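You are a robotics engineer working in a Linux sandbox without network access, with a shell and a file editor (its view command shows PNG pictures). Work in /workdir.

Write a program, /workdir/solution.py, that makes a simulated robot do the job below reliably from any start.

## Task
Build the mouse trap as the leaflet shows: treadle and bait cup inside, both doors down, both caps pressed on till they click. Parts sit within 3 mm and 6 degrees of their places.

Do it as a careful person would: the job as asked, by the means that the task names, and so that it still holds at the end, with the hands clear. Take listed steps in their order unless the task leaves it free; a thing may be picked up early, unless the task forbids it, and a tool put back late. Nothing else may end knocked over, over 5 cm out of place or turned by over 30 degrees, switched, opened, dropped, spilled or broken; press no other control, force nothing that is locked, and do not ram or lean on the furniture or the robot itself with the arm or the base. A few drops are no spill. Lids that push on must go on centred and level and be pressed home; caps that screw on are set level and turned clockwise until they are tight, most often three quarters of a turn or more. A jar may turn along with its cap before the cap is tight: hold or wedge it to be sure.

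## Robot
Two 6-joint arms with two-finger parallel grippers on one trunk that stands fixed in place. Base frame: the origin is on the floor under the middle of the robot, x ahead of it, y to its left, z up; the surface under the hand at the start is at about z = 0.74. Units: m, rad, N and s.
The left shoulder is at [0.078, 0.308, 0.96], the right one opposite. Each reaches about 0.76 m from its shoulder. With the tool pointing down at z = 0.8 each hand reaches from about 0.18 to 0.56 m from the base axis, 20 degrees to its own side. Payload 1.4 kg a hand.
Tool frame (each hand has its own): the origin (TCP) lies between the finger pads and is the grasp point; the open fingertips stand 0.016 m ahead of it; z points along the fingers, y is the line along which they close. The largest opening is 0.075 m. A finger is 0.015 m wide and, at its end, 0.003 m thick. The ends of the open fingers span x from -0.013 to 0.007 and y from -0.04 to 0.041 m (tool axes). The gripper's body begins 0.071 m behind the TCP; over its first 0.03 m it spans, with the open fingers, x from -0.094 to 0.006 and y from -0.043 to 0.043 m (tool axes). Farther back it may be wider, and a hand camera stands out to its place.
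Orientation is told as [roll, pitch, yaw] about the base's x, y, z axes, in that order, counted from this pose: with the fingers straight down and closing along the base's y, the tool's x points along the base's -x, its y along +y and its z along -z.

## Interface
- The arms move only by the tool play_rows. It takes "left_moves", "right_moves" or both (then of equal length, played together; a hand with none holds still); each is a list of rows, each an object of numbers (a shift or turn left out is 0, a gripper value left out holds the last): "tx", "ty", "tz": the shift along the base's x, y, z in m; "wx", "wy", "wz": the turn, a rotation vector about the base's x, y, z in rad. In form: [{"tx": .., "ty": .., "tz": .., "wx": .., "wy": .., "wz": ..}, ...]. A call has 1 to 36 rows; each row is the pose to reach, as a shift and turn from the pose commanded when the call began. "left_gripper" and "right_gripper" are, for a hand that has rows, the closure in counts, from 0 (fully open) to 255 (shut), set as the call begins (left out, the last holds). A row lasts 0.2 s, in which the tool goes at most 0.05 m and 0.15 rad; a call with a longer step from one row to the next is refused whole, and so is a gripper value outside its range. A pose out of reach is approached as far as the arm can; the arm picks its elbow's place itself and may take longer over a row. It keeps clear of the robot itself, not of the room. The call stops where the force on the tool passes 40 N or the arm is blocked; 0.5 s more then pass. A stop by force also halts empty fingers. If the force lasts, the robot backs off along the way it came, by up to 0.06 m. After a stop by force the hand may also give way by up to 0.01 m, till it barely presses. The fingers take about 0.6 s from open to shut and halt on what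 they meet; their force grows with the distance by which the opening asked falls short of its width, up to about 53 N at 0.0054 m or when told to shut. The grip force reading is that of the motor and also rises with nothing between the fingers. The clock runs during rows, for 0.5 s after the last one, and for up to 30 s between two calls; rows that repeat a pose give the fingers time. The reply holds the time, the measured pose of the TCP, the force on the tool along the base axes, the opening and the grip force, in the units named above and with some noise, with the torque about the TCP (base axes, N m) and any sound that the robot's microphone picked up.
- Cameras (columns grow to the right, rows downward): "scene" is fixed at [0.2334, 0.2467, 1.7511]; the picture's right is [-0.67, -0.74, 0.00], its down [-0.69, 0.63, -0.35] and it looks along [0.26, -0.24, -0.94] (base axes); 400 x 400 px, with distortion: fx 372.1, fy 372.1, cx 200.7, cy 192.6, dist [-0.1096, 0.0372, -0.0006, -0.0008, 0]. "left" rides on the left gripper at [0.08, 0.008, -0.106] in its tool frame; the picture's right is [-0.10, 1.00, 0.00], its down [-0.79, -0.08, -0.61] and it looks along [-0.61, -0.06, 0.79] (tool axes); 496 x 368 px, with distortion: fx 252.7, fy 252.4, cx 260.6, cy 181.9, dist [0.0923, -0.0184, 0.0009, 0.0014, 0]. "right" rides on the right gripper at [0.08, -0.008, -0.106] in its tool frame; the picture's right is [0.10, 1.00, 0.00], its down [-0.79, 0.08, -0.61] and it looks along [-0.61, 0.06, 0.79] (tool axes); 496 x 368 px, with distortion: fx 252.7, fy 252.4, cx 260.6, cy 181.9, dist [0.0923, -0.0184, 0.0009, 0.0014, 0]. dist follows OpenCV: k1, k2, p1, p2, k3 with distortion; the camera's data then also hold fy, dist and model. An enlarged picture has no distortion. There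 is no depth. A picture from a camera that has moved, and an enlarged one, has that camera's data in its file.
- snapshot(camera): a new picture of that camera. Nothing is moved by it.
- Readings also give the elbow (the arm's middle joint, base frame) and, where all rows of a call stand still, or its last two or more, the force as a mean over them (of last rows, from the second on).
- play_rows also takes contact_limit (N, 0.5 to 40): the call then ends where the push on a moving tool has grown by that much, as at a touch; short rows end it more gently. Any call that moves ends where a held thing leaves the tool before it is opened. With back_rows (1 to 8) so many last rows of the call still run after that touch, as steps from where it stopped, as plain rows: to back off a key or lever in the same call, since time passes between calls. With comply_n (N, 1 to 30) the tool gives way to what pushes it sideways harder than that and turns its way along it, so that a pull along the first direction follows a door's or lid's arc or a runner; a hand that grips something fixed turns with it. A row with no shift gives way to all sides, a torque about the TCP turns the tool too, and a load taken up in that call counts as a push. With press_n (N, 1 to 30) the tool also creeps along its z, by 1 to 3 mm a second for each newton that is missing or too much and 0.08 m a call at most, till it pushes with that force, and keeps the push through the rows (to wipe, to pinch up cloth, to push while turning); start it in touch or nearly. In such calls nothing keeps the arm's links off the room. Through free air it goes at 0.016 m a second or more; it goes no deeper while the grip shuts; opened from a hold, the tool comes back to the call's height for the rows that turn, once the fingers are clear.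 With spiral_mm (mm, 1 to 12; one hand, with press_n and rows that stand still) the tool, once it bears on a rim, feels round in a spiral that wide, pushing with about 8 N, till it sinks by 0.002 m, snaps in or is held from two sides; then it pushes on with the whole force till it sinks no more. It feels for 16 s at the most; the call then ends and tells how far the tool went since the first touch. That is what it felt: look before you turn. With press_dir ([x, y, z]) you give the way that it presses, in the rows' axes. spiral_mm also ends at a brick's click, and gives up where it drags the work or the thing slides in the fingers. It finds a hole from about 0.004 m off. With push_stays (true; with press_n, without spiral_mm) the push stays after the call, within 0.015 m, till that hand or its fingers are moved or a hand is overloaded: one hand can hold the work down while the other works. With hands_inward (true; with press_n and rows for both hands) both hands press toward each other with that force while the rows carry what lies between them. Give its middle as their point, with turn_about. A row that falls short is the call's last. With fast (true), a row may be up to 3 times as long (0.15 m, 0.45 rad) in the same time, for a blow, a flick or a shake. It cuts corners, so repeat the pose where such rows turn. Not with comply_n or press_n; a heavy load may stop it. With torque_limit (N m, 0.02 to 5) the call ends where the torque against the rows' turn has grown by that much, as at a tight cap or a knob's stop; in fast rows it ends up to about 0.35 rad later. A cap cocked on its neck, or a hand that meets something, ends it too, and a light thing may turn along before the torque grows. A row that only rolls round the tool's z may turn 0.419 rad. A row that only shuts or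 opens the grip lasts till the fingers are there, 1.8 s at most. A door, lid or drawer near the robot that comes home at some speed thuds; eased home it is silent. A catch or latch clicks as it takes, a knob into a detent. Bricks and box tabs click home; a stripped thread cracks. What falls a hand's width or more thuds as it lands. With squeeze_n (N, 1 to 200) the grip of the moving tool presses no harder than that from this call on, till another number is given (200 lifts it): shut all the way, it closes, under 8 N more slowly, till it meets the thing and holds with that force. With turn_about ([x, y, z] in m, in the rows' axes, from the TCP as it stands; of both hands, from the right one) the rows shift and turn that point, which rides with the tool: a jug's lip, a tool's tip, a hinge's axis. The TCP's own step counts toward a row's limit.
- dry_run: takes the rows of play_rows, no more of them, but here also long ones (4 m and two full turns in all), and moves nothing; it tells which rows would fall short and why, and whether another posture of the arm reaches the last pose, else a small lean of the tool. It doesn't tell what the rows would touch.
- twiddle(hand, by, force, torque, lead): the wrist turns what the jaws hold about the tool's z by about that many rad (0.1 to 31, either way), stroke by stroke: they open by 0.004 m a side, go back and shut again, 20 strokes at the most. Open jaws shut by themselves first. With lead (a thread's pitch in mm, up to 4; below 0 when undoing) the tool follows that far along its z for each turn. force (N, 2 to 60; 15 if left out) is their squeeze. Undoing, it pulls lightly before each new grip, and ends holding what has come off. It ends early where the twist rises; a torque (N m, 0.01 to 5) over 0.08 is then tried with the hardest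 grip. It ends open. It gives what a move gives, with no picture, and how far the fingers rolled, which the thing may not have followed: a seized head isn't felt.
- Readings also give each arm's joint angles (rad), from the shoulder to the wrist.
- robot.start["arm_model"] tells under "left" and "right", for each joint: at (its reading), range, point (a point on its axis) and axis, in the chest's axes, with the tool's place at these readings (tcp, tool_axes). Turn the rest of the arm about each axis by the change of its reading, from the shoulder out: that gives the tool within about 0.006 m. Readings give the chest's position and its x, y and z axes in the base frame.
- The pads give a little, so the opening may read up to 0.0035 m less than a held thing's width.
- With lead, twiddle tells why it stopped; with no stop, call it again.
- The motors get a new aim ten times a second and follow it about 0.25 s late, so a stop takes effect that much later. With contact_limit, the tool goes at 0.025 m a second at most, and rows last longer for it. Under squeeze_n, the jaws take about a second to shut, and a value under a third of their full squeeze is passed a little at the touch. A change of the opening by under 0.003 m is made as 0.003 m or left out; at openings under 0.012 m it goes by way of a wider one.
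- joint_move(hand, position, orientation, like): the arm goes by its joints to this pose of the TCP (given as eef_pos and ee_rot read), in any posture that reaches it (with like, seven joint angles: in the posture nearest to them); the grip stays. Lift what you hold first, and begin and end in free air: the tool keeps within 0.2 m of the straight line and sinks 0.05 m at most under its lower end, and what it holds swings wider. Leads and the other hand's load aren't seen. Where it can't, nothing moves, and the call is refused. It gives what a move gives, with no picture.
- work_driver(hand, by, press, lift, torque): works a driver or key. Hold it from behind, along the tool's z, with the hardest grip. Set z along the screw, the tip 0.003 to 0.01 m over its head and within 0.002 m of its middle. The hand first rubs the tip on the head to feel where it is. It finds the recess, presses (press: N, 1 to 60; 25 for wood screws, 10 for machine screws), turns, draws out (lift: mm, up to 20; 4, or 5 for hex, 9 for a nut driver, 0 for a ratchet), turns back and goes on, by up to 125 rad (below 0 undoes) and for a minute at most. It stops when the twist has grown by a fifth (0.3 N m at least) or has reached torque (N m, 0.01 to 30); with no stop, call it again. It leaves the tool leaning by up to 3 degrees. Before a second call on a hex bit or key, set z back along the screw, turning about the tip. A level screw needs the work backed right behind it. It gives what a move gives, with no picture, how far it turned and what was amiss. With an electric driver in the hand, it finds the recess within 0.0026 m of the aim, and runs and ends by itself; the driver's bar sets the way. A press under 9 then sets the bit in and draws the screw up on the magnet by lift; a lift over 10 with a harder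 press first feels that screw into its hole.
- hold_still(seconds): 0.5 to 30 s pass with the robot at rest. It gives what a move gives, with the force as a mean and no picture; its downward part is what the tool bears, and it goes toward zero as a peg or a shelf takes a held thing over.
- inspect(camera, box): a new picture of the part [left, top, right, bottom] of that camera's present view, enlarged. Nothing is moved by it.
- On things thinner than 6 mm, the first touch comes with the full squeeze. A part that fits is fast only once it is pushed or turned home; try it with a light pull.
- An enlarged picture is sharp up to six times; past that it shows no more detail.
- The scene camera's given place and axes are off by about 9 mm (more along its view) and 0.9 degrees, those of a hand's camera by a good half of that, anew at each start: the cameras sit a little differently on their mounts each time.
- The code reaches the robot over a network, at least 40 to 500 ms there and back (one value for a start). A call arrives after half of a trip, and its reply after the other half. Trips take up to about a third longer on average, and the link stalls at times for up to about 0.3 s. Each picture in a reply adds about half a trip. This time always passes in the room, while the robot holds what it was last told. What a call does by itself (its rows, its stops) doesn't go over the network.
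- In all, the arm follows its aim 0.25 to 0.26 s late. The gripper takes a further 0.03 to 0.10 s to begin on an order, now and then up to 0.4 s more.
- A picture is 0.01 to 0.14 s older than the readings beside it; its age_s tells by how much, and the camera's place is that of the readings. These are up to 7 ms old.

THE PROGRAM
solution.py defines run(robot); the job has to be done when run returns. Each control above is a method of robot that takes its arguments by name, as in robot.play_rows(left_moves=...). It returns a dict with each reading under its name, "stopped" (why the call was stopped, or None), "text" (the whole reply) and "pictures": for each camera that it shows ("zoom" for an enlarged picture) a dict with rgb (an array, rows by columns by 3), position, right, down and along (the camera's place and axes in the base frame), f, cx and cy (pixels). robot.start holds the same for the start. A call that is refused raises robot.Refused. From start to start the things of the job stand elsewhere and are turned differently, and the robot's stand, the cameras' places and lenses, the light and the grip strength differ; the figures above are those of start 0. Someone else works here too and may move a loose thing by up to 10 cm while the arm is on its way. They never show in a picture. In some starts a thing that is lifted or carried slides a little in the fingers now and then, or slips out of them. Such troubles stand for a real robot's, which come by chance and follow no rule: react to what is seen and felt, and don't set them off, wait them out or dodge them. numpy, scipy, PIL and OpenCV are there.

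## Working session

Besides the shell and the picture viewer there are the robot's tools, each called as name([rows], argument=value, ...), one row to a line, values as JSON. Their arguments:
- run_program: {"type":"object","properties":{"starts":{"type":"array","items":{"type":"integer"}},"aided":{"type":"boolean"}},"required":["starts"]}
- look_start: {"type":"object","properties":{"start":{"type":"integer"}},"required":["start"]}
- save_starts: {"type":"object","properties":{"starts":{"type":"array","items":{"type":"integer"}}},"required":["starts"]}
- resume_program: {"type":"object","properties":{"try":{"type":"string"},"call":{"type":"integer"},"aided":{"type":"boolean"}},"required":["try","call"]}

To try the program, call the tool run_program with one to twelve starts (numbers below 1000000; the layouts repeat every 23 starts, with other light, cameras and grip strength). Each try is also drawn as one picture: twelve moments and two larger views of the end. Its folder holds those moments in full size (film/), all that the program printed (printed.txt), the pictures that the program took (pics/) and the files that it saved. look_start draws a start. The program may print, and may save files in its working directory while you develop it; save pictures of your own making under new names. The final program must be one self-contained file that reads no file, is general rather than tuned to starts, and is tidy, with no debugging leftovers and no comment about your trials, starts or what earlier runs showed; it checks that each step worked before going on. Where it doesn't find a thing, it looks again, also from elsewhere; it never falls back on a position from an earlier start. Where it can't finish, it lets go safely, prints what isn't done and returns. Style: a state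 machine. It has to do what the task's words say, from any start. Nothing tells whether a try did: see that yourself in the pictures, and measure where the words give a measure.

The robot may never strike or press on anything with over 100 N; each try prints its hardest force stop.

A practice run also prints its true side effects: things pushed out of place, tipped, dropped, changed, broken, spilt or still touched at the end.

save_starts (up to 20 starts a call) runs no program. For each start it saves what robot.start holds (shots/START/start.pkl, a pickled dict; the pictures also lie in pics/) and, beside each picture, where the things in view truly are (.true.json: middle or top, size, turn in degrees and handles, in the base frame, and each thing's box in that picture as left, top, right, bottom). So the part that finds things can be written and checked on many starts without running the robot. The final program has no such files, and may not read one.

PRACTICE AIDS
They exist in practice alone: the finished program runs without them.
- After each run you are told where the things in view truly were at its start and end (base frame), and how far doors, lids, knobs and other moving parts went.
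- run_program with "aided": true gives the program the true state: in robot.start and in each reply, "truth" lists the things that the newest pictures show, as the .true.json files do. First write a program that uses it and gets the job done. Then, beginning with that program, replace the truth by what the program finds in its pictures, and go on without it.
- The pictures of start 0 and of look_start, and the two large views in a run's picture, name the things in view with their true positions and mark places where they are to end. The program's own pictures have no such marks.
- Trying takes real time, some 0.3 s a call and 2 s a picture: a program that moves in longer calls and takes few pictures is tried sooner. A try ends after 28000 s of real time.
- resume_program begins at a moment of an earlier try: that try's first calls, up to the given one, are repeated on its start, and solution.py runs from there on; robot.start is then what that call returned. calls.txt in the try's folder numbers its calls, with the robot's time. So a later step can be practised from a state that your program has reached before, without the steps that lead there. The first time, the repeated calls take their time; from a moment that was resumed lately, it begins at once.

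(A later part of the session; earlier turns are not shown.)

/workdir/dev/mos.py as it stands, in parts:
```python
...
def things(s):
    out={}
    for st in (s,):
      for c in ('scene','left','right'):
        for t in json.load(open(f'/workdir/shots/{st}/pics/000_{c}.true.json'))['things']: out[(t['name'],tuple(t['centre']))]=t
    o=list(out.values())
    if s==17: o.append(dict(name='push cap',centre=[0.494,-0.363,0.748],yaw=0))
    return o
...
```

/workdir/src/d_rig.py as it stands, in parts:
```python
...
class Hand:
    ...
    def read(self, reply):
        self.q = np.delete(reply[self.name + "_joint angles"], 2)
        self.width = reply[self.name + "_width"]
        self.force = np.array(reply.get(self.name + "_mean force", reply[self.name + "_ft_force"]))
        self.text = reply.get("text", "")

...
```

```bash
cd /workdir; cat src/c_vis.py src/d_rig.py
```

```text
# ---------------------------------------------------------------- measuring in pictures

def sample(image, uv):
    return cv2.remap(image, uv[..., 0].astype(np.float32), uv[..., 1].astype(np.float32), cv2.INTER_LINEAR,
                     borderMode=cv2.BORDER_REPLICATE)


class View:
    """A picture without distortion. T is the camera's pose as the robot reports it."""

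    def __init__(self, picture):
        self.rgb, self.f = picture["rgb"], picture["f"]
        self.centre = np.array([picture["cx"], picture["cy"]]) - 0.5
        self.size = np.array(self.rgb.shape[1::-1])
        if "dist" in picture:
            K = np.array([[self.f, 0, self.centre[0]], [0, self.f, self.centre[1]], [0, 0, 1]])
            lens = K.copy()
            lens[1, 1] = picture["fy"]
            self.rgb = cv2.undistort(self.rgb, lens, np.array(picture["dist"], float), None, K)
        u, _, vt = np.linalg.svd(np.array([picture["right"], picture["down"], picture["along"]]).T)
        self.T = pose(u @ vt, picture["position"])
        self.tone = np.sqrt(self.rgb.astype(np.float32) + 6)
        self.cache = {}

    def pixels(self, points):
        return self.centre + self.f * points[..., :2] / np.maximum(points[..., 2:], 1e-3)

    def rays(self, uv):
        uv = np.asarray(uv, float)
        return np.concatenate([(uv - self.centre) / self.f, np.ones(uv.shape[:-1] + (1,))], -1)

    def shows(self, uv, margin=0):
        return (uv >= margin).all(-1) & (uv <= self.size - 1 - margin).all(-1)

    def smooth(self, blur):
        if blur not in self.cache:
            self.cache[blur] = cv2.GaussianBlur(self.tone, (0, 0), blur)
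        return self.cache[blur]

    def field(self, blur):
        """Edge direction, as a doubled angle, times a strength that saturates."""
        if ("field", blur) not in self.cache:
            gx, gy = (cv2.Sobel(self.smooth(1.0), -1, 1 - k, k) / 8 for k in (0, 1))
            xx, yy, xy = (gx * gx).sum(2), (gy * gy).sum(2), (gx * gy).sum(2)
            F = np.dstack([xx - yy, 2 * xy]) / (xx + yy + 0.03)[..., None]
            self.cache["field", blur] = cv2.GaussianBlur(F, (0, 0), blur) * max(1.0, blur / 1.5)
        return self.cache["field", blur]


def outline(view, shape, T, screens=()):
    """The visible edge points of a shape at pose T in the camera's frame.

    screens lists (shape, pose, grow) of what may hide it. Returns each point's index, place in the shape,
    pixel, normal in the picture and the colour cue that holds across it.
    """
    eye = inv(T)[:3, 3]
    P, facing, rim, side = shape.contour(eye)
    C = apply(T, P)
    uv = view.pixels(C)
    i = np.flatnonzero(facing & (C[:, 2] > 0.02) & view.shows(uv, 3))
    sharp = P + shape.radius * (shape.n1 + shape.n2)
    i = i[~shape.hides(eye, sharp[i] + 0.5 * MM * unit(eye - sharp[i]), -0.1 * MM)]
    for other, at, grow in screens:
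        back = inv(at)
        i = i[~other.hides(back[:3, 3], apply(back, C[i] - (0.5 * MM + 2 * grow) * unit(C[i])), grow)]
    along = view.pixels(C[i] + 1e-4 * shape.tangent[i] @ T[:3, :3].T) - uv[i]
    long = np.linalg.norm(along, axis=1) > 0.25e-4 * view.f / C[i, 2]
    i, along = i[long], unit(along[long])
    normal = np.c_[along[:, 1], -along[:, 0]]
    outward = view.pixels(C[i] + 1e-4 * side[i] @ T[:3, :3].T) - uv[i]
    normal *= np.where((outward * normal).sum(1) < 0, -1, 1)[:, None]
    cue = shape.cues[i] * rim[i, None]
    if shape.one_colour:
        beside = sharp[i] + 0.7 * MM * side[i]
        cue[shape.hides(eye, beside + 0.3 * unit(beside - eye))] = 0
    return i, P[i], uv[i], normal, cue


def crossings(view, uv, normal, cue, width):
    """The four strongest edges that cross each normal near its point: offsets in pixels and strengths."""
    blur = 0.7 if width < 2 else 1.2 if width < 5 else 2.0
    step = max(0.5, blur / 2)
    count = int((2.5 * width + 1) / step) + 2
    s = step * np.arange(-count, count + 1)
    line, along = uv[:, None] + s[:, None] * normal[:, None], np.c_[-normal[:, 1], normal[:, 0]][:, None]
    a, b, c = (sample(view.smooth(blur), line + k * 1.5 * blur * along) for k in (-1, 0, 1))
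    profile = (a + b + c) / 3
    slope = np.linalg.norm(profile[:, 2:] - profile[:, :-2], axis=2) / (2 * step)
    before, mid, after = slope[:, :-2], slope[:, 1:-1], slope[:, 2:]
    askew = np.linalg.norm(c - a, axis=2)[:, 2:-2] / (3 * blur)
    level = mid * max(blur, 1.0)
    power = level ** 2 / (level ** 2 + 0.15 ** 2) * (1 + 0.1 * np.minimum(level, 2)) / 1.2
    power *= (mid > before) & (mid >= after) & (askew < 0.6 * mid)
    change = np.log(profile[:, :-4] / profile[:, 4:])
    power *= np.clip(1 + 6 * (change * cue[:, None]).sum(2) / (np.linalg.norm(change, axis=2) + 0.01), 0.2, 1)
    offset = s[2:-2] + step * np.clip(0.5 * (before - after) / np.minimum(before - 2 * mid + after, -1e-6), -0.5, 0.5)
    best = np.argsort(-power, axis=1)[:, :4]
    return np.take_along_axis(offset, best, 1), np.take_along_axis(power, best, 1)


def slopes(view, T, P, normal):
    """How each point moves along its normal with a small motion of the shape in its own frame."""
    C = apply(T, P)
    g = np.c_[normal, -(normal * C[:, :2]).sum(1) / C[:, 2]] * (view.f / C[:, 2:]) @ T[:3, :3]
    return np.c_[g, np.cross(P, g)]


class Match:
    """A fitted pose, its information matrix, the share of edge points that agree, and their number."""

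    def __init__(self, T, information, quality, count):
        self.T, self.information, self.quality, self.count = T, information, quality, count


def fit(views, shape, T, prior, screens=(), widths=(4, 2.5, 1.5, 1), mean=None):
    """Moves pose T till the shape's edges lie on those of the pictures, held to mean by the prior."""
    mean = T if mean is None else mean
    for width in widths:
        found = []
        for view in views:
            i, P, uv, normal, cue = outline(view, shape, T, screens)
            if len(i):
                offset, power = crossings(view, uv, normal, cue, width)
                found.append((view, P, normal, (uv * normal).sum(1)[:, None] + offset, power, shape.weight[i]))
        if not found:
            return Match(T, prior, 0.0, 0)
        for _ in range(5):
            H, b, agree, count = prior.copy(), -prior @ log6(inv(mean) @ T), 0.0, 0.0
            for view, P, normal, goal, power, weight in found:
                error = goal - (view.pixels(apply(T, P)) * normal).sum(1)[:, None]
                like = power * np.exp(-0.5 * (error / width) ** 2)
                share = like / (like.sum(1, keepdims=True) + 0.15) * weight[:, None] / (2 * width ** 2)
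                J = slopes(view, T, P, normal)
                H += J.T @ (J * share.sum(1)[:, None])
                b += J.T @ (share * error).sum(1)
                agree += weight @ (power * np.exp(-0.5 * (error / 1.2) ** 2)).max(1)
                count += weight.sum()
            T = T @ exp6(np.linalg.solve(H, b))
    return Match(T, H, agree / count, count)


def window(image, low, high):
    """The part of an image between two pixels, black beyond its border."""
    M = np.array([[1, 0, -low[0]], [0, 1, -low[1]]], float)
    return cv2.warpAffine(image, M, (int(high[0] - low[0]), int(high[1] - low[1])), flags=cv2.INTER_NEAREST)


def slide(view, shape, T, reach, screens=(), blur=2.0):
    """The best shift of a shape in the picture within reach pixels, and how well the edges agree there."""
    i, _, uv, n, _ = outline(view, shape, T, screens)
    if len(i) < 8:
        return np.zeros(2), 0.0
    reach, p = int(reach), np.rint(uv).astype(int)
    low, high, weight = p.min(0), p.max(0) + 1, shape.weight[i] / shape.weight[i].sum()
    kernel = np.zeros((high[1] - low[1], high[0] - low[0], 2), np.float32)
    np.add.at(kernel, (p[:, 1] - low[1], p[:, 0] - low[0]),
              np.c_[n[:, 0] ** 2 - n[:, 1] ** 2, 2 * n[:, 0] * n[:, 1]] * weight[:, None])
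    score = cv2.matchTemplate(window(view.field(blur), low - reach, high + reach), kernel, cv2.TM_CCORR)
    _, best, _, at = cv2.minMaxLoc(score)
    return np.array(at, float) - reach, best


def swung(view, shape, T, offset):
    """Pose T swung about the camera so that the shape moves by offset in the picture."""
    uv = np.clip(view.pixels(apply(T, shape.points.mean(0))), 0, view.size)
    return exp6(np.r_[0, 0, 0, np.cross(unit(view.rays(uv)), unit(view.rays(uv + offset)))]) @ T


def glided(view, shape, T, offset, normal):
    """Pose T moved in the plane with that normal so that the shape moves by offset in the picture."""
    middle = apply(T, shape.points.mean(0))
    ray = view.rays(view.pixels(middle) + offset)
    return shift(*(ray * (normal @ middle) / (normal @ ray) - middle)) @ T



def stitched(whole, tiles, scale=2.4):
    """One sharp view made of enlarged tiles, each brought to the exposure of the whole picture."""
    coarse = View(whole)
    big = dict(tiles[0], f=scale * coarse.f, cx=scale * whole["cx"] + 50, cy=scale * whole["cy"] + 50)
    size = tuple(int(scale * n) + 100 for n in coarse.size)

    def spread(rgb, f, cx, cy):
        k = big["f"] / f
        M = np.array([[k, 0, big["cx"] - 0.5 - k * (cx - 0.5)], [0, k, big["cy"] - 0.5 - k * (cy - 0.5)]])
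        return cv2.warpAffine(rgb.astype(np.float32), M, size)

    ground = spread(coarse.rgb, coarse.f, whole["cx"], whole["cy"])
    total, weight = 1e-3 * ground, np.full(ground.shape, 1e-3, np.float32)
    for tile in tiles:
        lens = tile["f"], tile["cx"], tile["cy"]
        fade = np.outer(*(np.minimum(np.arange(n), np.arange(n)[::-1]) for n in tile["rgb"].shape[:2]))
        rgb, fade = spread(tile["rgb"], *lens), spread(fade, *lens)[..., None]
        both = (fade[..., 0] > 0) & (np.minimum(rgb, ground).min(2) > 20) & (np.maximum(rgb, ground).max(2) < 240)
        if both.any():
            total += fade * rgb * np.median(ground[both] / rgb[both], axis=0)
            weight += fade
    return View(dict(big, rgb=np.clip(total / weight, 0, 255).astype(np.uint8)))


def silhouette(view, shape, T, low=(0, 0), size=None):
    """Mask of a shape at pose T in the camera's frame, in the window of the picture that begins at low."""
    mask = np.zeros((view.size if size is None else size)[::-1], np.uint8)
    for corners in shape.corners:
        C = apply(T, corners)
        if C[:, 2].min() > 0.01:
            cv2.fillConvexPoly(mask, cv2.convexHull(np.rint(8 * (view.pixels(C) - low)).astype(np.int32)), 1, 8, 3)
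    return mask

# ---------------------------------------------------------------- calibration

def camera_mount(name):
    s = SIDE[name]
    u, _, vt = np.linalg.svd([[-0.0975 * s, -0.787, -0.6092], [0.9952, -0.0771 * s, -0.0596 * s], [0, -0.6121, 0.7908]])
    return pose(u @ vt, (0.08, 0.008 * s, -0.106))


class Calibration:
    """A Kalman filter over each arm's joint offsets, sag and camera mount, the scene camera and the board."""
    ARM, SCENE, BOARD = {"left": 0, "right": 18}, slice(36, 42), slice(42, 48)
    PLAY = np.array([2.5, 1.5, 1.5, 2.0, 2.0, 2.0]) * 1e-3

    def __init__(self, scene):
        arm = np.r_[[0.04] * 6, 0, 0.002, 0.003, 0.006, 0.015, 0, 4 * MM, 4 * MM, 6 * MM, [0.5 * DEG] * 3]
        self.P = np.diag(np.r_[arm, arm, 7 * MM, 7 * MM, 12 * MM, [0.8 * DEG] * 3, np.zeros(6)] ** 2)
        self.x = np.zeros(48)
        self.x[[7, 8, 9, 10]] = self.x[[25, 26, 27, 28]] = 0.001, 0.003, 0.008, 0.025
        self.given = {"scene": scene, "board": np.eye(4), **{name: camera_mount(name) for name in SIDE}}

    def error(self, name, q):
        x = self.x[self.ARM[name]:]
        return x[:6] + x[6:12] * gravity_load(name, q)

    def mount(self, name):
        return self.given[name] @ exp6(self.x[self.ARM[name]:][12:18])

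    def scene(self):
        return self.given["scene"] @ exp6(self.x[self.SCENE])

    def board(self):
        return self.given["board"] @ exp6(self.x[self.BOARD])

    def set_board(self, T, doubt):
        self.given["board"] = T
        self.x[self.BOARD] = self.P[self.BOARD] = self.P[:, self.BOARD] = 0
        self.loosen_board(doubt)

    def loosen_board(self, doubt):
        self.P[self.BOARD, self.BOARD] += np.diag(np.array([1, 1, 0, 0, 0, 8]) * doubt) ** 2

    def expect(self, measure, name=None):
        """A pose that follows from the state, how it changes with the state, and its covariance."""
        T, J = measure(), np.zeros((6, 48))
        for k in np.flatnonzero(np.diag(self.P)):
            self.x[k] += 1e-6
            D = inv(T) @ measure()
            self.x[k] -= 1e-6
            J[:, k] = D[[0, 1, 2, 2, 0, 1], [3, 3, 3, 1, 2, 0]] / 1e-6
        S = J @ self.P @ J.T + np.linalg.inv(belief(0.15, 0.05))
        if name:
            play = J[:, self.ARM[name]:][:, :6] * self.PLAY
            S += play @ play.T
        return T, J, S

    def absorb(self, expected, match):
        """Takes in a fit that was made with the expected pose and covariance as its prior."""
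        T, J, S = expected
        gain = self.P @ J.T @ np.linalg.inv(S)
        self.x += gain @ log6(inv(T) @ match.T)
        self.P -= gain @ (S - np.linalg.inv(match.information)) @ gain.T
        self.P = (self.P + self.P.T) / 2


# ---------------------------------------------------------------- one arm

OPEN = 0.075


class Hand:
    """An arm with its gripper and camera. q and aim are joint angles as read and as commanded."""

    def __init__(self, robot, name, calibration):
        self.robot, self.name, self.calibration = robot, name, calibration
        self.read(robot.start)
        self.aim = self.q.copy()

    def read(self, reply):
        self.q = np.delete(reply[self.name + "_joint angles"], 2)
        self.width = reply[self.name + "_width"]
        self.force = np.array(reply.get(self.name + "_mean force", reply[self.name + "_ft_force"]))
        self.text = reply.get("text", "")

    def joints(self):
        return self.q + self.calibration.error(self.name, self.q)

    def tool(self):
        return forward(self.name, self.joints())

    def mount(self):
        return self.calibration.mount(self.name)

    def camera(self):
        return self.tool() @ self.mount()

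    def reading(self, q):
        """What the joints read when they truly stand at q."""
        return q - self.calibration.error(self.name, q - self.calibration.error(self.name, q))

    def play(self, aims, **options):
        """Commands the joint angles one row after the other; tells whether all rows were played."""
        for k in range(0, len(aims), 36):
            start, rows = forward(self.name, self.aim), []
            for T in forward(self.name, np.array(aims[k:k + 36])):
                step = np.r_[T[:3, 3] - start[:3, 3], Rotation.from_matrix(T[:3, :3] @ start[:3, :3].T).as_rotvec()]
                rows.append(dict(zip(("tx", "ty", "tz", "wx", "wy", "wz"), step.tolist())))
            reply = self.robot.play_rows(**{self.name + "_moves": rows}, **options)
            self.read(reply)
            self.aim = self.q.copy() if reply["stopped"] else np.array(aims[k:k + 36][-1])
            if reply["stopped"]:
                return False
        return True

    def steps(self, aims, stride):
        """The way through these commanded joint angles, cut into rows that go no farther than stride."""
        rows = [self.aim]
        for aim in aims:
            way = forward(self.name, np.linspace(rows[-1], aim, 13))
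            longest = max(max(d / stride, a / min(0.13, 4 * stride)) for d, a in map(gap, way, way[1:]))
            rows += list(np.linspace(rows[-1], aim, int(12 * longest) + 2)[1:])
        return rows[1:]

    def grip(self, width, squeeze=200):
        counts = round(255 * (1 - np.clip(width, 0, OPEN) / OPEN))
        self.play([self.aim] * 7, squeeze_n=squeeze, **{self.name + "_gripper": counts})

    def picture(self, box):
        return View(self.robot.inspect(camera=self.name, box=[int(v) for v in box])["pictures"]["zoom"])
```

```bash
cd /workdir; for f in lib dbg hook xh mos col; do echo "#### $f"; cat dev/$f.py; done
```

```text
#### lib
import os
os.environ["OMP_NUM_THREADS"]=os.environ["OPENBLAS_NUM_THREADS"]="1"
import glob
for _f in sorted(glob.glob('/workdir/src/*.py'))+['/workdir/dev/dbg.py']: exec(compile(open(_f).read(),_f,'exec'))
#### dbg
import pickle,glob,sys,os,time
np.set_printoptions(precision=4,suppress=True,linewidth=170)
def draw(view,items,scale=1.0,flip=True,gain=1.5):
    im=cv2.resize(np.clip(view.rgb[:,:,::-1]*float(gain),0,255).astype(np.uint8),None,fx=scale,fy=scale,interpolation=cv2.INTER_CUBIC)
    for k,it in enumerate(items):
        shape,T=it[:2];others=it[2] if len(it)>2 else ()
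        i,X,uv,n,rim=outline(view,shape,T,others)
        for p,m in zip((uv+0.5)*scale-0.5,n):
            t=np.array([-m[1],m[0]])*1.0
            cv2.line(im,tuple(np.rint((p-t)*16).astype(int).tolist()),tuple(np.rint((p+t)*16).astype(int).tolist()),[(255,0,255),(255,255,0),(0,0,255),(0,255,255)][k%4],1,cv2.LINE_AA,4)
    return np.ascontiguousarray(im[::-1,::-1]) if flip else im
def sheet(ims,name,n=3,labels=None):
    h=max(i.shape[0] for i in ims);w=max(i.shape[1] for i in ims)
    ims=[cv2.copyMakeBorder(i,0,h-i.shape[0],0,w-i.shape[1],cv2.BORDER_CONSTANT) for i in ims]
    if labels is not None:
        for i,l in zip(ims,labels): cv2.putText(i,str(l),(4,16),0,0.5,(0,255,255),1,cv2.LINE_AA)
    while len(ims)%n: ims.append(ims[0]*0)
    cv2.imwrite(name,np.vstack([np.hstack(ims[k:k+n]) for k in range(0,len(ims),n)]))
def truepose(t):
    n=t['name'].split()[-1]
    return flat(t['centre'][0],t['centre'][1],0.754 if n=='board' else 0.746 if n=='door' else 0.74,np.radians(t['yaw']))
def records(run):
    f=open(os.path.join(run if run.startswith('/') else '/workdir/runs/'+run,'log.pks'),'rb')
    while True:
        try: name,k,r=pickle.load(f)
        except Exception: return
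        if isinstance(r,dict):
            for p in r.get('pictures',{}).values(): p['rgb']=cv2.imdecode(np.frombuffer(p['rgb'],np.uint8),1)
        yield name,k,r
def mmdeg(T):
    d = log6(T) if np.ndim(T) == 2 else T
    return '(%.2f %.2f %.2f | %.2f %.2f %.2f)' % (*(d[:3] / MM), *(d[3:] / DEG))
#### hook

# ======================================================== development hook (not part of the final program)
import pickle as _pk, os as _os, time as _tm, traceback as _tb
np.set_printoptions(precision=4, suppress=True, linewidth=200)
class _Rec:
    def __init__(s, robot):
        s._r = robot; s.start = robot.start; s.Refused = robot.Refused; s.n = 0; s.truth = robot.start.get('truth')
        s.f = open('log.pks', 'wb'); s._put('start', {}, robot.start)
    def _put(s, name, k, r):
        if isinstance(r, dict):
            r = dict(r); r['pictures'] = {c: {**p, 'rgb': cv2.imencode('.png', p['rgb'], [cv2.IMWRITE_PNG_COMPRESSION, 1])[1].tobytes()} for c, p in r.get('pictures', {}).items()}
        _pk.dump((name, k, r), s.f); s.f.flush()
    def __getattr__(s, name):
        def call(**k):
            s.n += 1; _G['n'] = s.n
            try: r = getattr(s._r, name)(**k)
            except s.Refused as e:
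                s._put(name, k, 'refused: ' + str(e)); note('REFUSED', name, e); raise
            s._put(name, k, r)
            if r.get('truth'): s.truth = r['truth']
            if 'time' in r: _G['t'] = r['time']
            if r.get('stopped'): note('STOP', r['stopped'][:110])
            extra = {a: b for a, b in r.items() if not a.startswith(('left_', 'right_', 'chest', 'stop', 'time', 'text', 'pictures', 'truth')) and 'times; it has' not in a}
            if extra: note('EXTRA', str(extra)[:300])
            return r
        return call
_G = {'n': 0, 't': 0, 'f': None, 'k': 0}
def note(*a):
    if _G['f'] is None: _G['f'] = open('notes.txt', 'w')
    print('[%d %.0fs]' % (_G['n'], _G['t']), *a, file=_G['f'], flush=True)
def mmdeg(T):
    d = log6(T) if np.ndim(T) == 2 else T
    return '(%.2f %.2f %.2f | %.2f %.2f %.2f)' % (*(d[:3] / MM), *(d[3:] / DEG))
_run = run
def run(robot):
    t0 = _tm.process_time()
    try: _run(robot if isinstance(robot, _Rec) or type(robot).__name__ == "Replay" else _Rec(robot))
    except Exception:
        note(_tb.format_exc()); print(_tb.format_exc()[-600:])
    print('calls', _G['n'], 'cpu %.0f' % (_tm.process_time() - t0))
#### xh

BOARD=board_shape()
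def see_fingers(h,first):
    cal=h.calibration;view=h.picture([150,110,370,274]);shape=finger_outline(h.width)
    ex=cal.expect(lambda:inv(h.mount()));T=ex[0]
    if first: T=glided(view,shape,T,slide(view,shape,T,50)[0],Z)
    m=fit([view],shape,T,np.linalg.inv(ex[2]),widths=(8,5,3,2,1.2,1) if first else (3,2,1.2,1),mean=ex[0])
    cal.absorb(ex,m)
def see_board(h,learn=True,tag=''):
    cal=h.calibration;v=h.picture([90,20,430,270])
    ex=cal.expect(lambda:inv(h.camera())@cal.board(),h.name)
    scr=[(gripper_shape(h.width,False),inv(h.mount()),2*MM)]
    off,sc=slide(v,BOARD,ex[0],120,scr,3.0)
    m=fit([v],BOARD,swung(v,BOARD,ex[0],off),np.linalg.inv(ex[2]) if learn else belief(30,10),scr,(12,10,8,6,4,2.5,1.5,1,0.8),ex[0])
    qt=inverse(h.name,cal.board()@inv(m.T)@inv(h.mount()))
    if learn and m.quality>0.5: cal.absorb(ex,m)
    note(tag,'q %.2f'%m.quality,mmdeg(inv(ex[0])@m.T),'dq',np.round((qt-h.joints())*1e3,1),'lag',np.round((h.q-h.aim)*1e3))
    return cal.board()@inv(m.T)@inv(h.mount())
def go(h,T,stride=0.035,**k):
    return h.play(h.steps([h.reading(inverse(h.name,T))],stride),**k)
#### mos
exec(open('/workdir/dev/lib.py').read())
sys.path.insert(0,'/workdir/dev')
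import json
def things(s):
    out={}
    for st in (s,):
      for c in ('scene','left','right'):
        for t in json.load(open(f'/workdir/shots/{st}/pics/000_{c}.true.json'))['things']: out[(t['name'],tuple(t['centre']))]=t
    o=list(out.values())
    if s==17: o.append(dict(name='push cap',centre=[0.494,-0.363,0.748],yaw=0))
    return o
def mosaic(tiles,f=1000.0,half=620):
    rgb=np.zeros((2*half,2*half,3),np.uint8)
    for t in tiles:
        k=f/t['f'];M=np.array([[k,0,half-0.5-k*(t['cx']-0.5)],[0,k,half-0.5-k*(t['cy']-0.5)]])
        cv2.warpAffine(t['rgb'],M,rgb.shape[1::-1],rgb,cv2.INTER_LINEAR,cv2.BORDER_TRANSPARENT)
    return dict(tiles[0],rgb=rgb,f=f,cx=half,cy=half)
def load(s):
    R=list(records(glob.glob(f'/workdir/runs/0[01][09]_start{s+23}')[0]))
    tiles=[r['pictures']['zoom'] for n,k,r in R if n=='inspect' and k['camera']=='scene']
    hands=[(k['camera'],r['pictures']['zoom']) for n,k,r in R if n=='inspect' and k['camera']!='scene']
    return R[0][2],tiles,hands
if __name__=='__main__':
    ims=[]
    for s in range(23):
        st,tiles,hands=load(s)
        if s==0: print([(t['f'],t['cx'],t['cy'],np.round(t['along'],3)) for t in tiles][:5],[np.median(t['rgb'].reshape(-1,3),0) for t in tiles])
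        ims.append(cv2.resize(mosaic(tiles)['rgb'][:,:,::-1],(330,330),interpolation=cv2.INTER_AREA))
    sheet(ims,'/workdir/dev/o.png',6,range(23))
    cv2.imwrite('/workdir/dev/o2.png',mosaic(load(5)[1])['rgb'][:,:,::-1])
#### col
exec(open('/workdir/dev/mos.py').read().split("if __name__")[0])
SH={k:globals()[k+'_shape']() for k in 'board treadle cup guide tunnel door handle cap rack leaflet'.split()}
def scene(s):
    R=list(records(glob.glob(f'/workdir/runs/0[01][09]_start{s+23}')[0]))
    whole=[r['pictures']['scene'] for n,k,r in R if n=='snapshot' and k['camera']=='scene'][0]
    return stitched(whole,[r['pictures']['zoom'] for n,k,r in R if n=='inspect' and k['camera']=='scene']),R
if __name__=='__main__':
  st={};ims=[]
  for s in range(23):
    t0=time.time();v,R=scene(s);tt=things(s);B=truepose([t for t in tt if 'board' in t['name']][0]);T=inv(v.T)@B
    m=fit([v],SH['board'],swung(v,SH['board'],T,slide(v,SH['board'],T,40)[0]),belief(15,1),widths=(4,3,2,1.2,1));cam=B@inv(m.T)
    P=np.array([(x,y,0.74) for x in np.arange(0.3,0.7,0.01) for y in np.arange(-0.3,0.45,0.01)]);uv=v.pixels(apply(inv(v.T),P));uv=uv[v.shows(uv)]
    Lg=np.log(cv2.GaussianBlur(v.rgb.astype(np.float32),(0,0),1.0)+8);tab=np.median(sample(Lg,uv[None])[0],0)
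    def feat(D): return np.c_[D[:,0]-D[:,1],D[:,2]-D[:,1],D.mean(1)]
    print(s,'q %.2f'%m.quality,np.round(np.exp(tab)-8),np.round(feat(tab[None])[0],2),v.size,'%.1fs'%(time.time()-t0))
    d=[t for t in tt if 'door' in t['name'].split()[-1]];c=np.mean([t['centre'] for t in d],0)
    items=[(t['name'].split()[-1],truepose(t)) for t in tt]+[('rack',flat(c[0],c[1],0.74,np.radians(d[0]['yaw'])))]
    st.setdefault('table',[]).append(feat(sample(Lg,uv[None])[0]-tab))
    for k,W in items:
        sh=SH[k]
        if k=='door': sh=Shape();sh.box((-6.1, 6.1), (-19.6, 19.6), (86, 102), 1.5);sh.done()
        M=cv2.erode(silhouette(v,sh,inv(cam)@W),np.ones((3,3)))>0
        if M.any(): st.setdefault(k,[]).append(feat((cv2.GaussianBlur(Lg,(0,0),2.5) if k=='tunnel' else Lg)[M]-tab))
    if s in(7,10): ims.append(draw(v,[(SH[k],inv(cam)@W) for k,W in items],flip=False,gain=1)[:700])
  for k,l in st.items():
    med=np.array([np.median(x,0) for x in l]);A=np.vstack([x[np.random.choice(len(x),300)] for x in l])
    print('%-8s'%k,'medians',np.round(np.percentile(med,[5,50,95],axis=0).T,2).tolist(),'pixels',np.round(np.percentile(A,[15,85],axis=0).T,2).tolist())
  sheet(ims,'/workdir/dev/o.png',2)
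```

```bash
cd /workdir; cat dev/t4.py; cat dev/x3.py; cat dev/x2.py; python - <<'E'
exec(open('/workdir/dev/mos.py').read().split("if __name__")[0])
for t in things(0): print(t)
E
```

```text
exec(open('/workdir/dev/col.py').read().split("if __name__")[0].replace("exec(open('/workdir/dev/mos.py').read().split(\"","exec(open('/workdir/dev/mos.py').read().split('if __na'+'me__')[0])#") if 0 else open('/workdir/dev/col.py').read().rsplit("if __name__",1)[0])
def leaf(y,z):
    s=Shape(12.0);sheet=[(-210,-96.5,2),(210,-96.5,2),(210,y,z),(-210,y,z)];face=unit(np.array([0,-z,y+96.5]))
    for a,b in zip(sheet,sheet[1:]+sheet[:1]): s.edge(a,b,face,unit(np.cross(np.subtract(b,a),face))-0.9*face)
    return s.done(opaque=False)
ims=[]
L={10:(0.632,-0.344,-135),15:(0.694,0.15,-90),3:(0.751,0.065,-90),13:(0.745,0.062,-90),0:(0.731,0.099,-91)}
V=[]
for s,(x,y,yaw) in L.items():
    v,R=scene(s);tt=things(s);B=truepose([t for t in tt if 'board' in t['name']][0]);T=inv(v.T)@B
    m=fit([v],SH['board'],swung(v,SH['board'],T,slide(v,SH['board'],T,40)[0]),belief(15,1),widths=(4,3,2,1.2,1));cam=B@inv(m.T)
    V.append((v,inv(cam)@flat(x,y,0.74,np.radians(yaw))))
    bar=Shape(8);bar.box((-80,160),(-440,440),(820,900));bar.box((-20,20),(-20,20),(900,1400));bar.done()
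    if s in (10,15,13,0): ims.append(cv2.resize(draw(v,[(bar,inv(cam)),(leaf(60,263),V[-1][1])],flip=False,gain=1.3),None,fx=0.8,fy=0.8,interpolation=cv2.INTER_AREA))
for y in (45,50,55,60,65,70): print(y,[round(fit([v],leaf(y,263),T,belief(2,0.5),widths=(4,2.5,1.5,1)).quality,2) for v,T in V])
sheet(ims,'/workdir/dev/o.png',2)

BOARD=board_shape()
def see_fingers(h,first):
    cal=h.calibration;view=h.picture([150,110,370,274]);shape=finger_outline(h.width)
    ex=cal.expect(lambda:inv(h.mount()));T=ex[0]
    if first: T=glided(view,shape,T,slide(view,shape,T,50)[0],Z)
    m=fit([view],shape,T,np.linalg.inv(ex[2]),widths=(8,5,3,2,1.2,1) if first else (3,2,1.2,1),mean=ex[0])
    cal.absorb(ex,m)
def see_board(h,learn=True,tag=''):
    cal=h.calibration;v=h.picture([90,20,430,270])
    ex=cal.expect(lambda:inv(h.camera())@cal.board(),h.name)
    scr=[(gripper_shape(h.width,False),inv(h.mount()),2*MM)]
    off,sc=slide(v,BOARD,ex[0],120,scr,3.0)
    m=fit([v],BOARD,swung(v,BOARD,ex[0],off),np.linalg.inv(ex[2]) if learn else belief(30,10),scr,(12,10,8,6,4,2.5,1.5,1,0.8),ex[0])
    qt=inverse(h.name,cal.board()@inv(m.T)@inv(h.mount()))
    if learn and m.quality>0.5: cal.absorb(ex,m)
    note(tag,'q %.2f'%m.quality,mmdeg(inv(ex[0])@m.T),'dq',np.round((qt-h.joints())*1e3,1),'lag',np.round((h.q-h.aim)*1e3))
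    return cal.board()@inv(m.T)@inv(h.mount())
def go(h,T,stride=0.035,**k):
    return h.play(h.steps([h.reading(inverse(h.name,T))],stride),**k)
def run(robot):
    cal=Calibration(np.eye(4));eye=np.array(robot.start['pictures']['scene']['position'])
    P=np.array([(x,y,0.74) for x in np.arange(0.25,0.72,0.03) for y in np.arange(-0.45,0.55,0.03)]);d=unit(P-eye)
    H={n:Hand(robot,n,cal) for n in SIDE}
    for n,h in H.items():
        qs=np.array([[a,-0.5,2.1,1.25,1.57,0] for a in ((0,0.5,1.0) if n=='left' else (0,0.5))])
        hid=[(np.linalg.norm(np.cross(balls(n,q)[:,None]-eye,d),axis=2)<RADII[:,None]).any(0).sum() for q in qs]
        h.park=qs[np.argmin(hid)];note(n,hid);h.play(h.steps([h.park],0.035))
    robot.snapshot(camera='scene')
    for y in (0,125,250):
        for x in (0,125,250): robot.inspect(camera='scene',box=[x,y,x+150,y+150])
    for n,h in H.items():
        s=SIDE[n];go(h,tool_pose((0.3,0.17*s,0.97),-0.3*s,0.25));robot.snapshot(camera=n);h.picture([0,0,496,368]);h.picture([90,20,430,270]);h.play(h.steps([h.park],0.035))

BOARD=board_shape()
def see_fingers(h,first):
    cal=h.calibration;view=h.picture([150,110,370,274]);shape=finger_outline(h.width)
    ex=cal.expect(lambda:inv(h.mount()));T=ex[0]
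    if first: T=glided(view,shape,T,slide(view,shape,T,50)[0],Z)
    m=fit([view],shape,T,np.linalg.inv(ex[2]),widths=(8,5,3,2,1.2,1) if first else (3,2,1.2,1),mean=ex[0])
    cal.absorb(ex,m)
def see_board(h,learn=True,tag=''):
    cal=h.calibration;v=h.picture([90,20,430,270])
    ex=cal.expect(lambda:inv(h.camera())@cal.board(),h.name)
    scr=[(gripper_shape(h.width,False),inv(h.mount()),2*MM)]
    off,sc=slide(v,BOARD,ex[0],120,scr,3.0)
    m=fit([v],BOARD,swung(v,BOARD,ex[0],off),np.linalg.inv(ex[2]) if learn else belief(30,10),scr,(12,10,8,6,4,2.5,1.5,1,0.8),ex[0])
    qt=inverse(h.name,cal.board()@inv(m.T)@inv(h.mount()))
    if learn and m.quality>0.5: cal.absorb(ex,m)
    note(tag,'q %.2f'%m.quality,mmdeg(inv(ex[0])@m.T),'dq',np.round((qt-h.joints())*1e3,1),'lag',np.round((h.q-h.aim)*1e3))
    return cal.board()@inv(m.T)@inv(h.mount())
def go(h,T,stride=0.035,**k):
    return h.play(h.steps([h.reading(inverse(h.name,T))],stride),**k)

def quick(h):
    cal=h.calibration;v=h.picture([90,20,430,270]);scr=[(gripper_shape(h.width,False),inv(h.mount()),2*MM)]
    m=fit([v],BOARD,inv(h.camera())@cal.board(),belief(30,10),scr,(6,4,2.5,1.5,1,0.8))
    return cal.board()@inv(m.T)@inv(h.mount())
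def run(robot):
    tb=[t for t in robot.start['truth'] if 'board' in t['name']][0]
    cal=Calibration(np.eye(4));cal.set_board(flat(*tb['centre'][:2],0.754,tb['yaw']*DEG),0.01)
    h=Hand(robot,'left',cal);c=cal.board()[:3,3];s=1;rng=np.random.default_rng(0)
    go(h,tool_pose((0.36,0.15*s,0.93),-0.3*s,0.2))
    for k,w in enumerate((0.075,0.05,0.025)):
        h.grip(w);see_fingers(h,k==0)
    h.grip(OPEN)
    for yaw,lean,z,back in [(-0.6,0.3,0.93,0.1),(0.0,0.5,0.9,0.14),(-1.0,0.3,0.9,0.1),(-0.4,0.6,0.88,0.1)]:
        T=tool_pose((c[0]-back*np.cos(yaw*s),c[1]-back*np.sin(yaw*s),z),yaw*s,lean)
        if within_limits(inverse(h.name,T),elbow=0.75): go(h,T);see_board(h)
    T0=tool_pose((c[0]-0.06,c[1]+0.02,0.86),-0.2,0.3);go(h,T0);data=[]
    J=lambda T:h.reading(inverse(h.name,T))
    for mode in ('1row','3rows','6rows','cl','cl30','dither','dither2','plain'):
        for k in range(9):
            T=shift(*rng.uniform(-2e-3,2e-3,3))@T0;a=J(T);up=J(shift(z=0.03 if mode=='cl30' else 0.015)@T)-a
            back=np.where(np.abs(up)>0.016,up,0.016*np.where(up<-0.003,-1,1))
            if mode=='plain': back=up
            if mode in('1row','3rows','6rows','plain'):
                n={'1row':1,'3rows':3,'6rows':6,'plain':3}[mode];h.play([a+back]*2+[a+back*(1-(i+1)/n) for i in range(n)])
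            elif mode.startswith('cl'):
                h.play([a+back]);h.play([a],contact_limit=8)
            else:
                sg=np.sign(back);amps=(18,-14,11,-8,6,-4,2,0) if mode=='dither' else (20,20,-10,0)
                h.play([a+sg*x*1e-3 for x in amps])
            A=quick(h);data.append((mode,T,A,h.q-h.aim,back))
            if mode in('3rows','cl'):
                dz=(3,6,12)[k%3];T2=shift(z=-dz*MM)@T;h.play([J(T2)],**({'contact_limit':8} if mode=='cl' else {}));data.append((mode+'+%d'%dz,shift(z=-dz*MM)@A,quick(h),h.q-h.aim,back))
    _pk.dump(data,open('rep.pkl','wb'))
    see_board(h)
    B=cal.board();post=min((apply(B,(0,b*0.043,0.055)) for b in (-1,1)),key=lambda p:p[0])
    h.grip(0.04);G=tool_pose(post,-0.3,0.25)
    go(h,shift(z=0.06)@G);see_board(h);B=cal.board();G[:3,3]=min((apply(B,(0,b*0.043,0.055)) for b in (-1,1)),key=lambda p:p[0])
    go(h,shift(z=0.03)@G,0.01);go(h,G,0.01);h.grip(0);note('width',h.width,h.force)
    goal=shift(-0.085,0.0)@B
    go(h,goal@inv(B)@G,0.006);note('force',h.force,h.width)
    h.grip(0.04);go(h,shift(z=0.06)@goal@inv(B)@G,0.01);cal.set_board(goal,0.01);see_board(h);note(mmdeg(cal.x[cal.BOARD]))
{'name': 'trap board', 'centre': [0.526, 0.098, 0.784], 'size': [0.22, 0.116, 0.088], 'yaw': -89.0, 'tilt': 0, 'foot_top_z': [0.74, 0.827], 'box': [326, 191, 484, 252]}
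{'name': 'trap treadle', 'centre': [0.38, 0.027, 0.754], 'size': [0.052, 0.044, 0.028], 'yaw': 2.0, 'tilt': 0, 'foot_top_z': [0.74, 0.768], 'box': [371, 125, 413, 160]}
{'name': 'bait cup', 'centre': [0.473, -0.074, 0.752], 'size': [0.024, 0.024, 0.024], 'yaw': -75.0, 'tilt': 0, 'foot_top_z': [0.74, 0.764], 'box': [300, 179, 316, 199]}
{'name': 'mesh tunnel', 'centre': [0.565, 0.332, 0.77], 'size': [0.14, 0.056, 0.06], 'yaw': -70.0, 'tilt': 0, 'foot_top_z': [0.74, 0.8], 'box': [466, 238, 527, 290]}
{'name': 'carrying handle', 'centre': [0.429, -0.288, 0.759], 'size': [0.018, 0.106, 0.039], 'yaw': -121.0, 'tilt': 0, 'foot_top_z': [0.74, 0.778], 'box': [158, 117, 201, 172]}
{'name': 'door guide', 'centre': [0.406, 0.372, 0.779], 'size': [0.016, 0.104, 0.078], 'yaw': -74.0, 'tilt': 0, 'foot_top_z': [0.74, 0.818]}
{'name': 'drop door', 'centre': [0.56, -0.201, 0.797], 'size': [0.012, 0.062, 0.102], 'yaw': -90.0, 'tilt': 1, 'foot_top_z': [0.746, 0.848], 'box': [218, 204, 231, 270]}
{'name': 'door guide', 'centre': [0.43, 0.273, 0.779], 'size': [0.016, 0.104, 0.078], 'yaw': -104.0, 'tilt': 0, 'foot_top_z': [0.74, 0.818], 'box': [502, 199, 525, 217]}
{'name': 'drop door', 'centre': [0.56, -0.257, 0.797], 'size': [0.012, 0.062, 0.102], 'yaw': -90.0, 'tilt': 1, 'foot_top_z': [0.746, 0.848], 'box': [184, 206, 197, 266]}
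{'name': 'push cap', 'centre': [0.522, -0.134, 0.748], 'size': [0.015, 0.015, 0.016], 'yaw': 14.0, 'tilt': 0, 'foot_top_z': [0.74, 0.756], 'box': [264, 198, 272, 210]}
{'name': 'push cap', 'centre': [0.564, -0.081, 0.748], 'size': [0.015, 0.015, 0.016], 'yaw': 81.0, 'tilt': 0, 'foot_top_z': [0.74, 0.756], 'box': [289, 219, 297, 229]}
```

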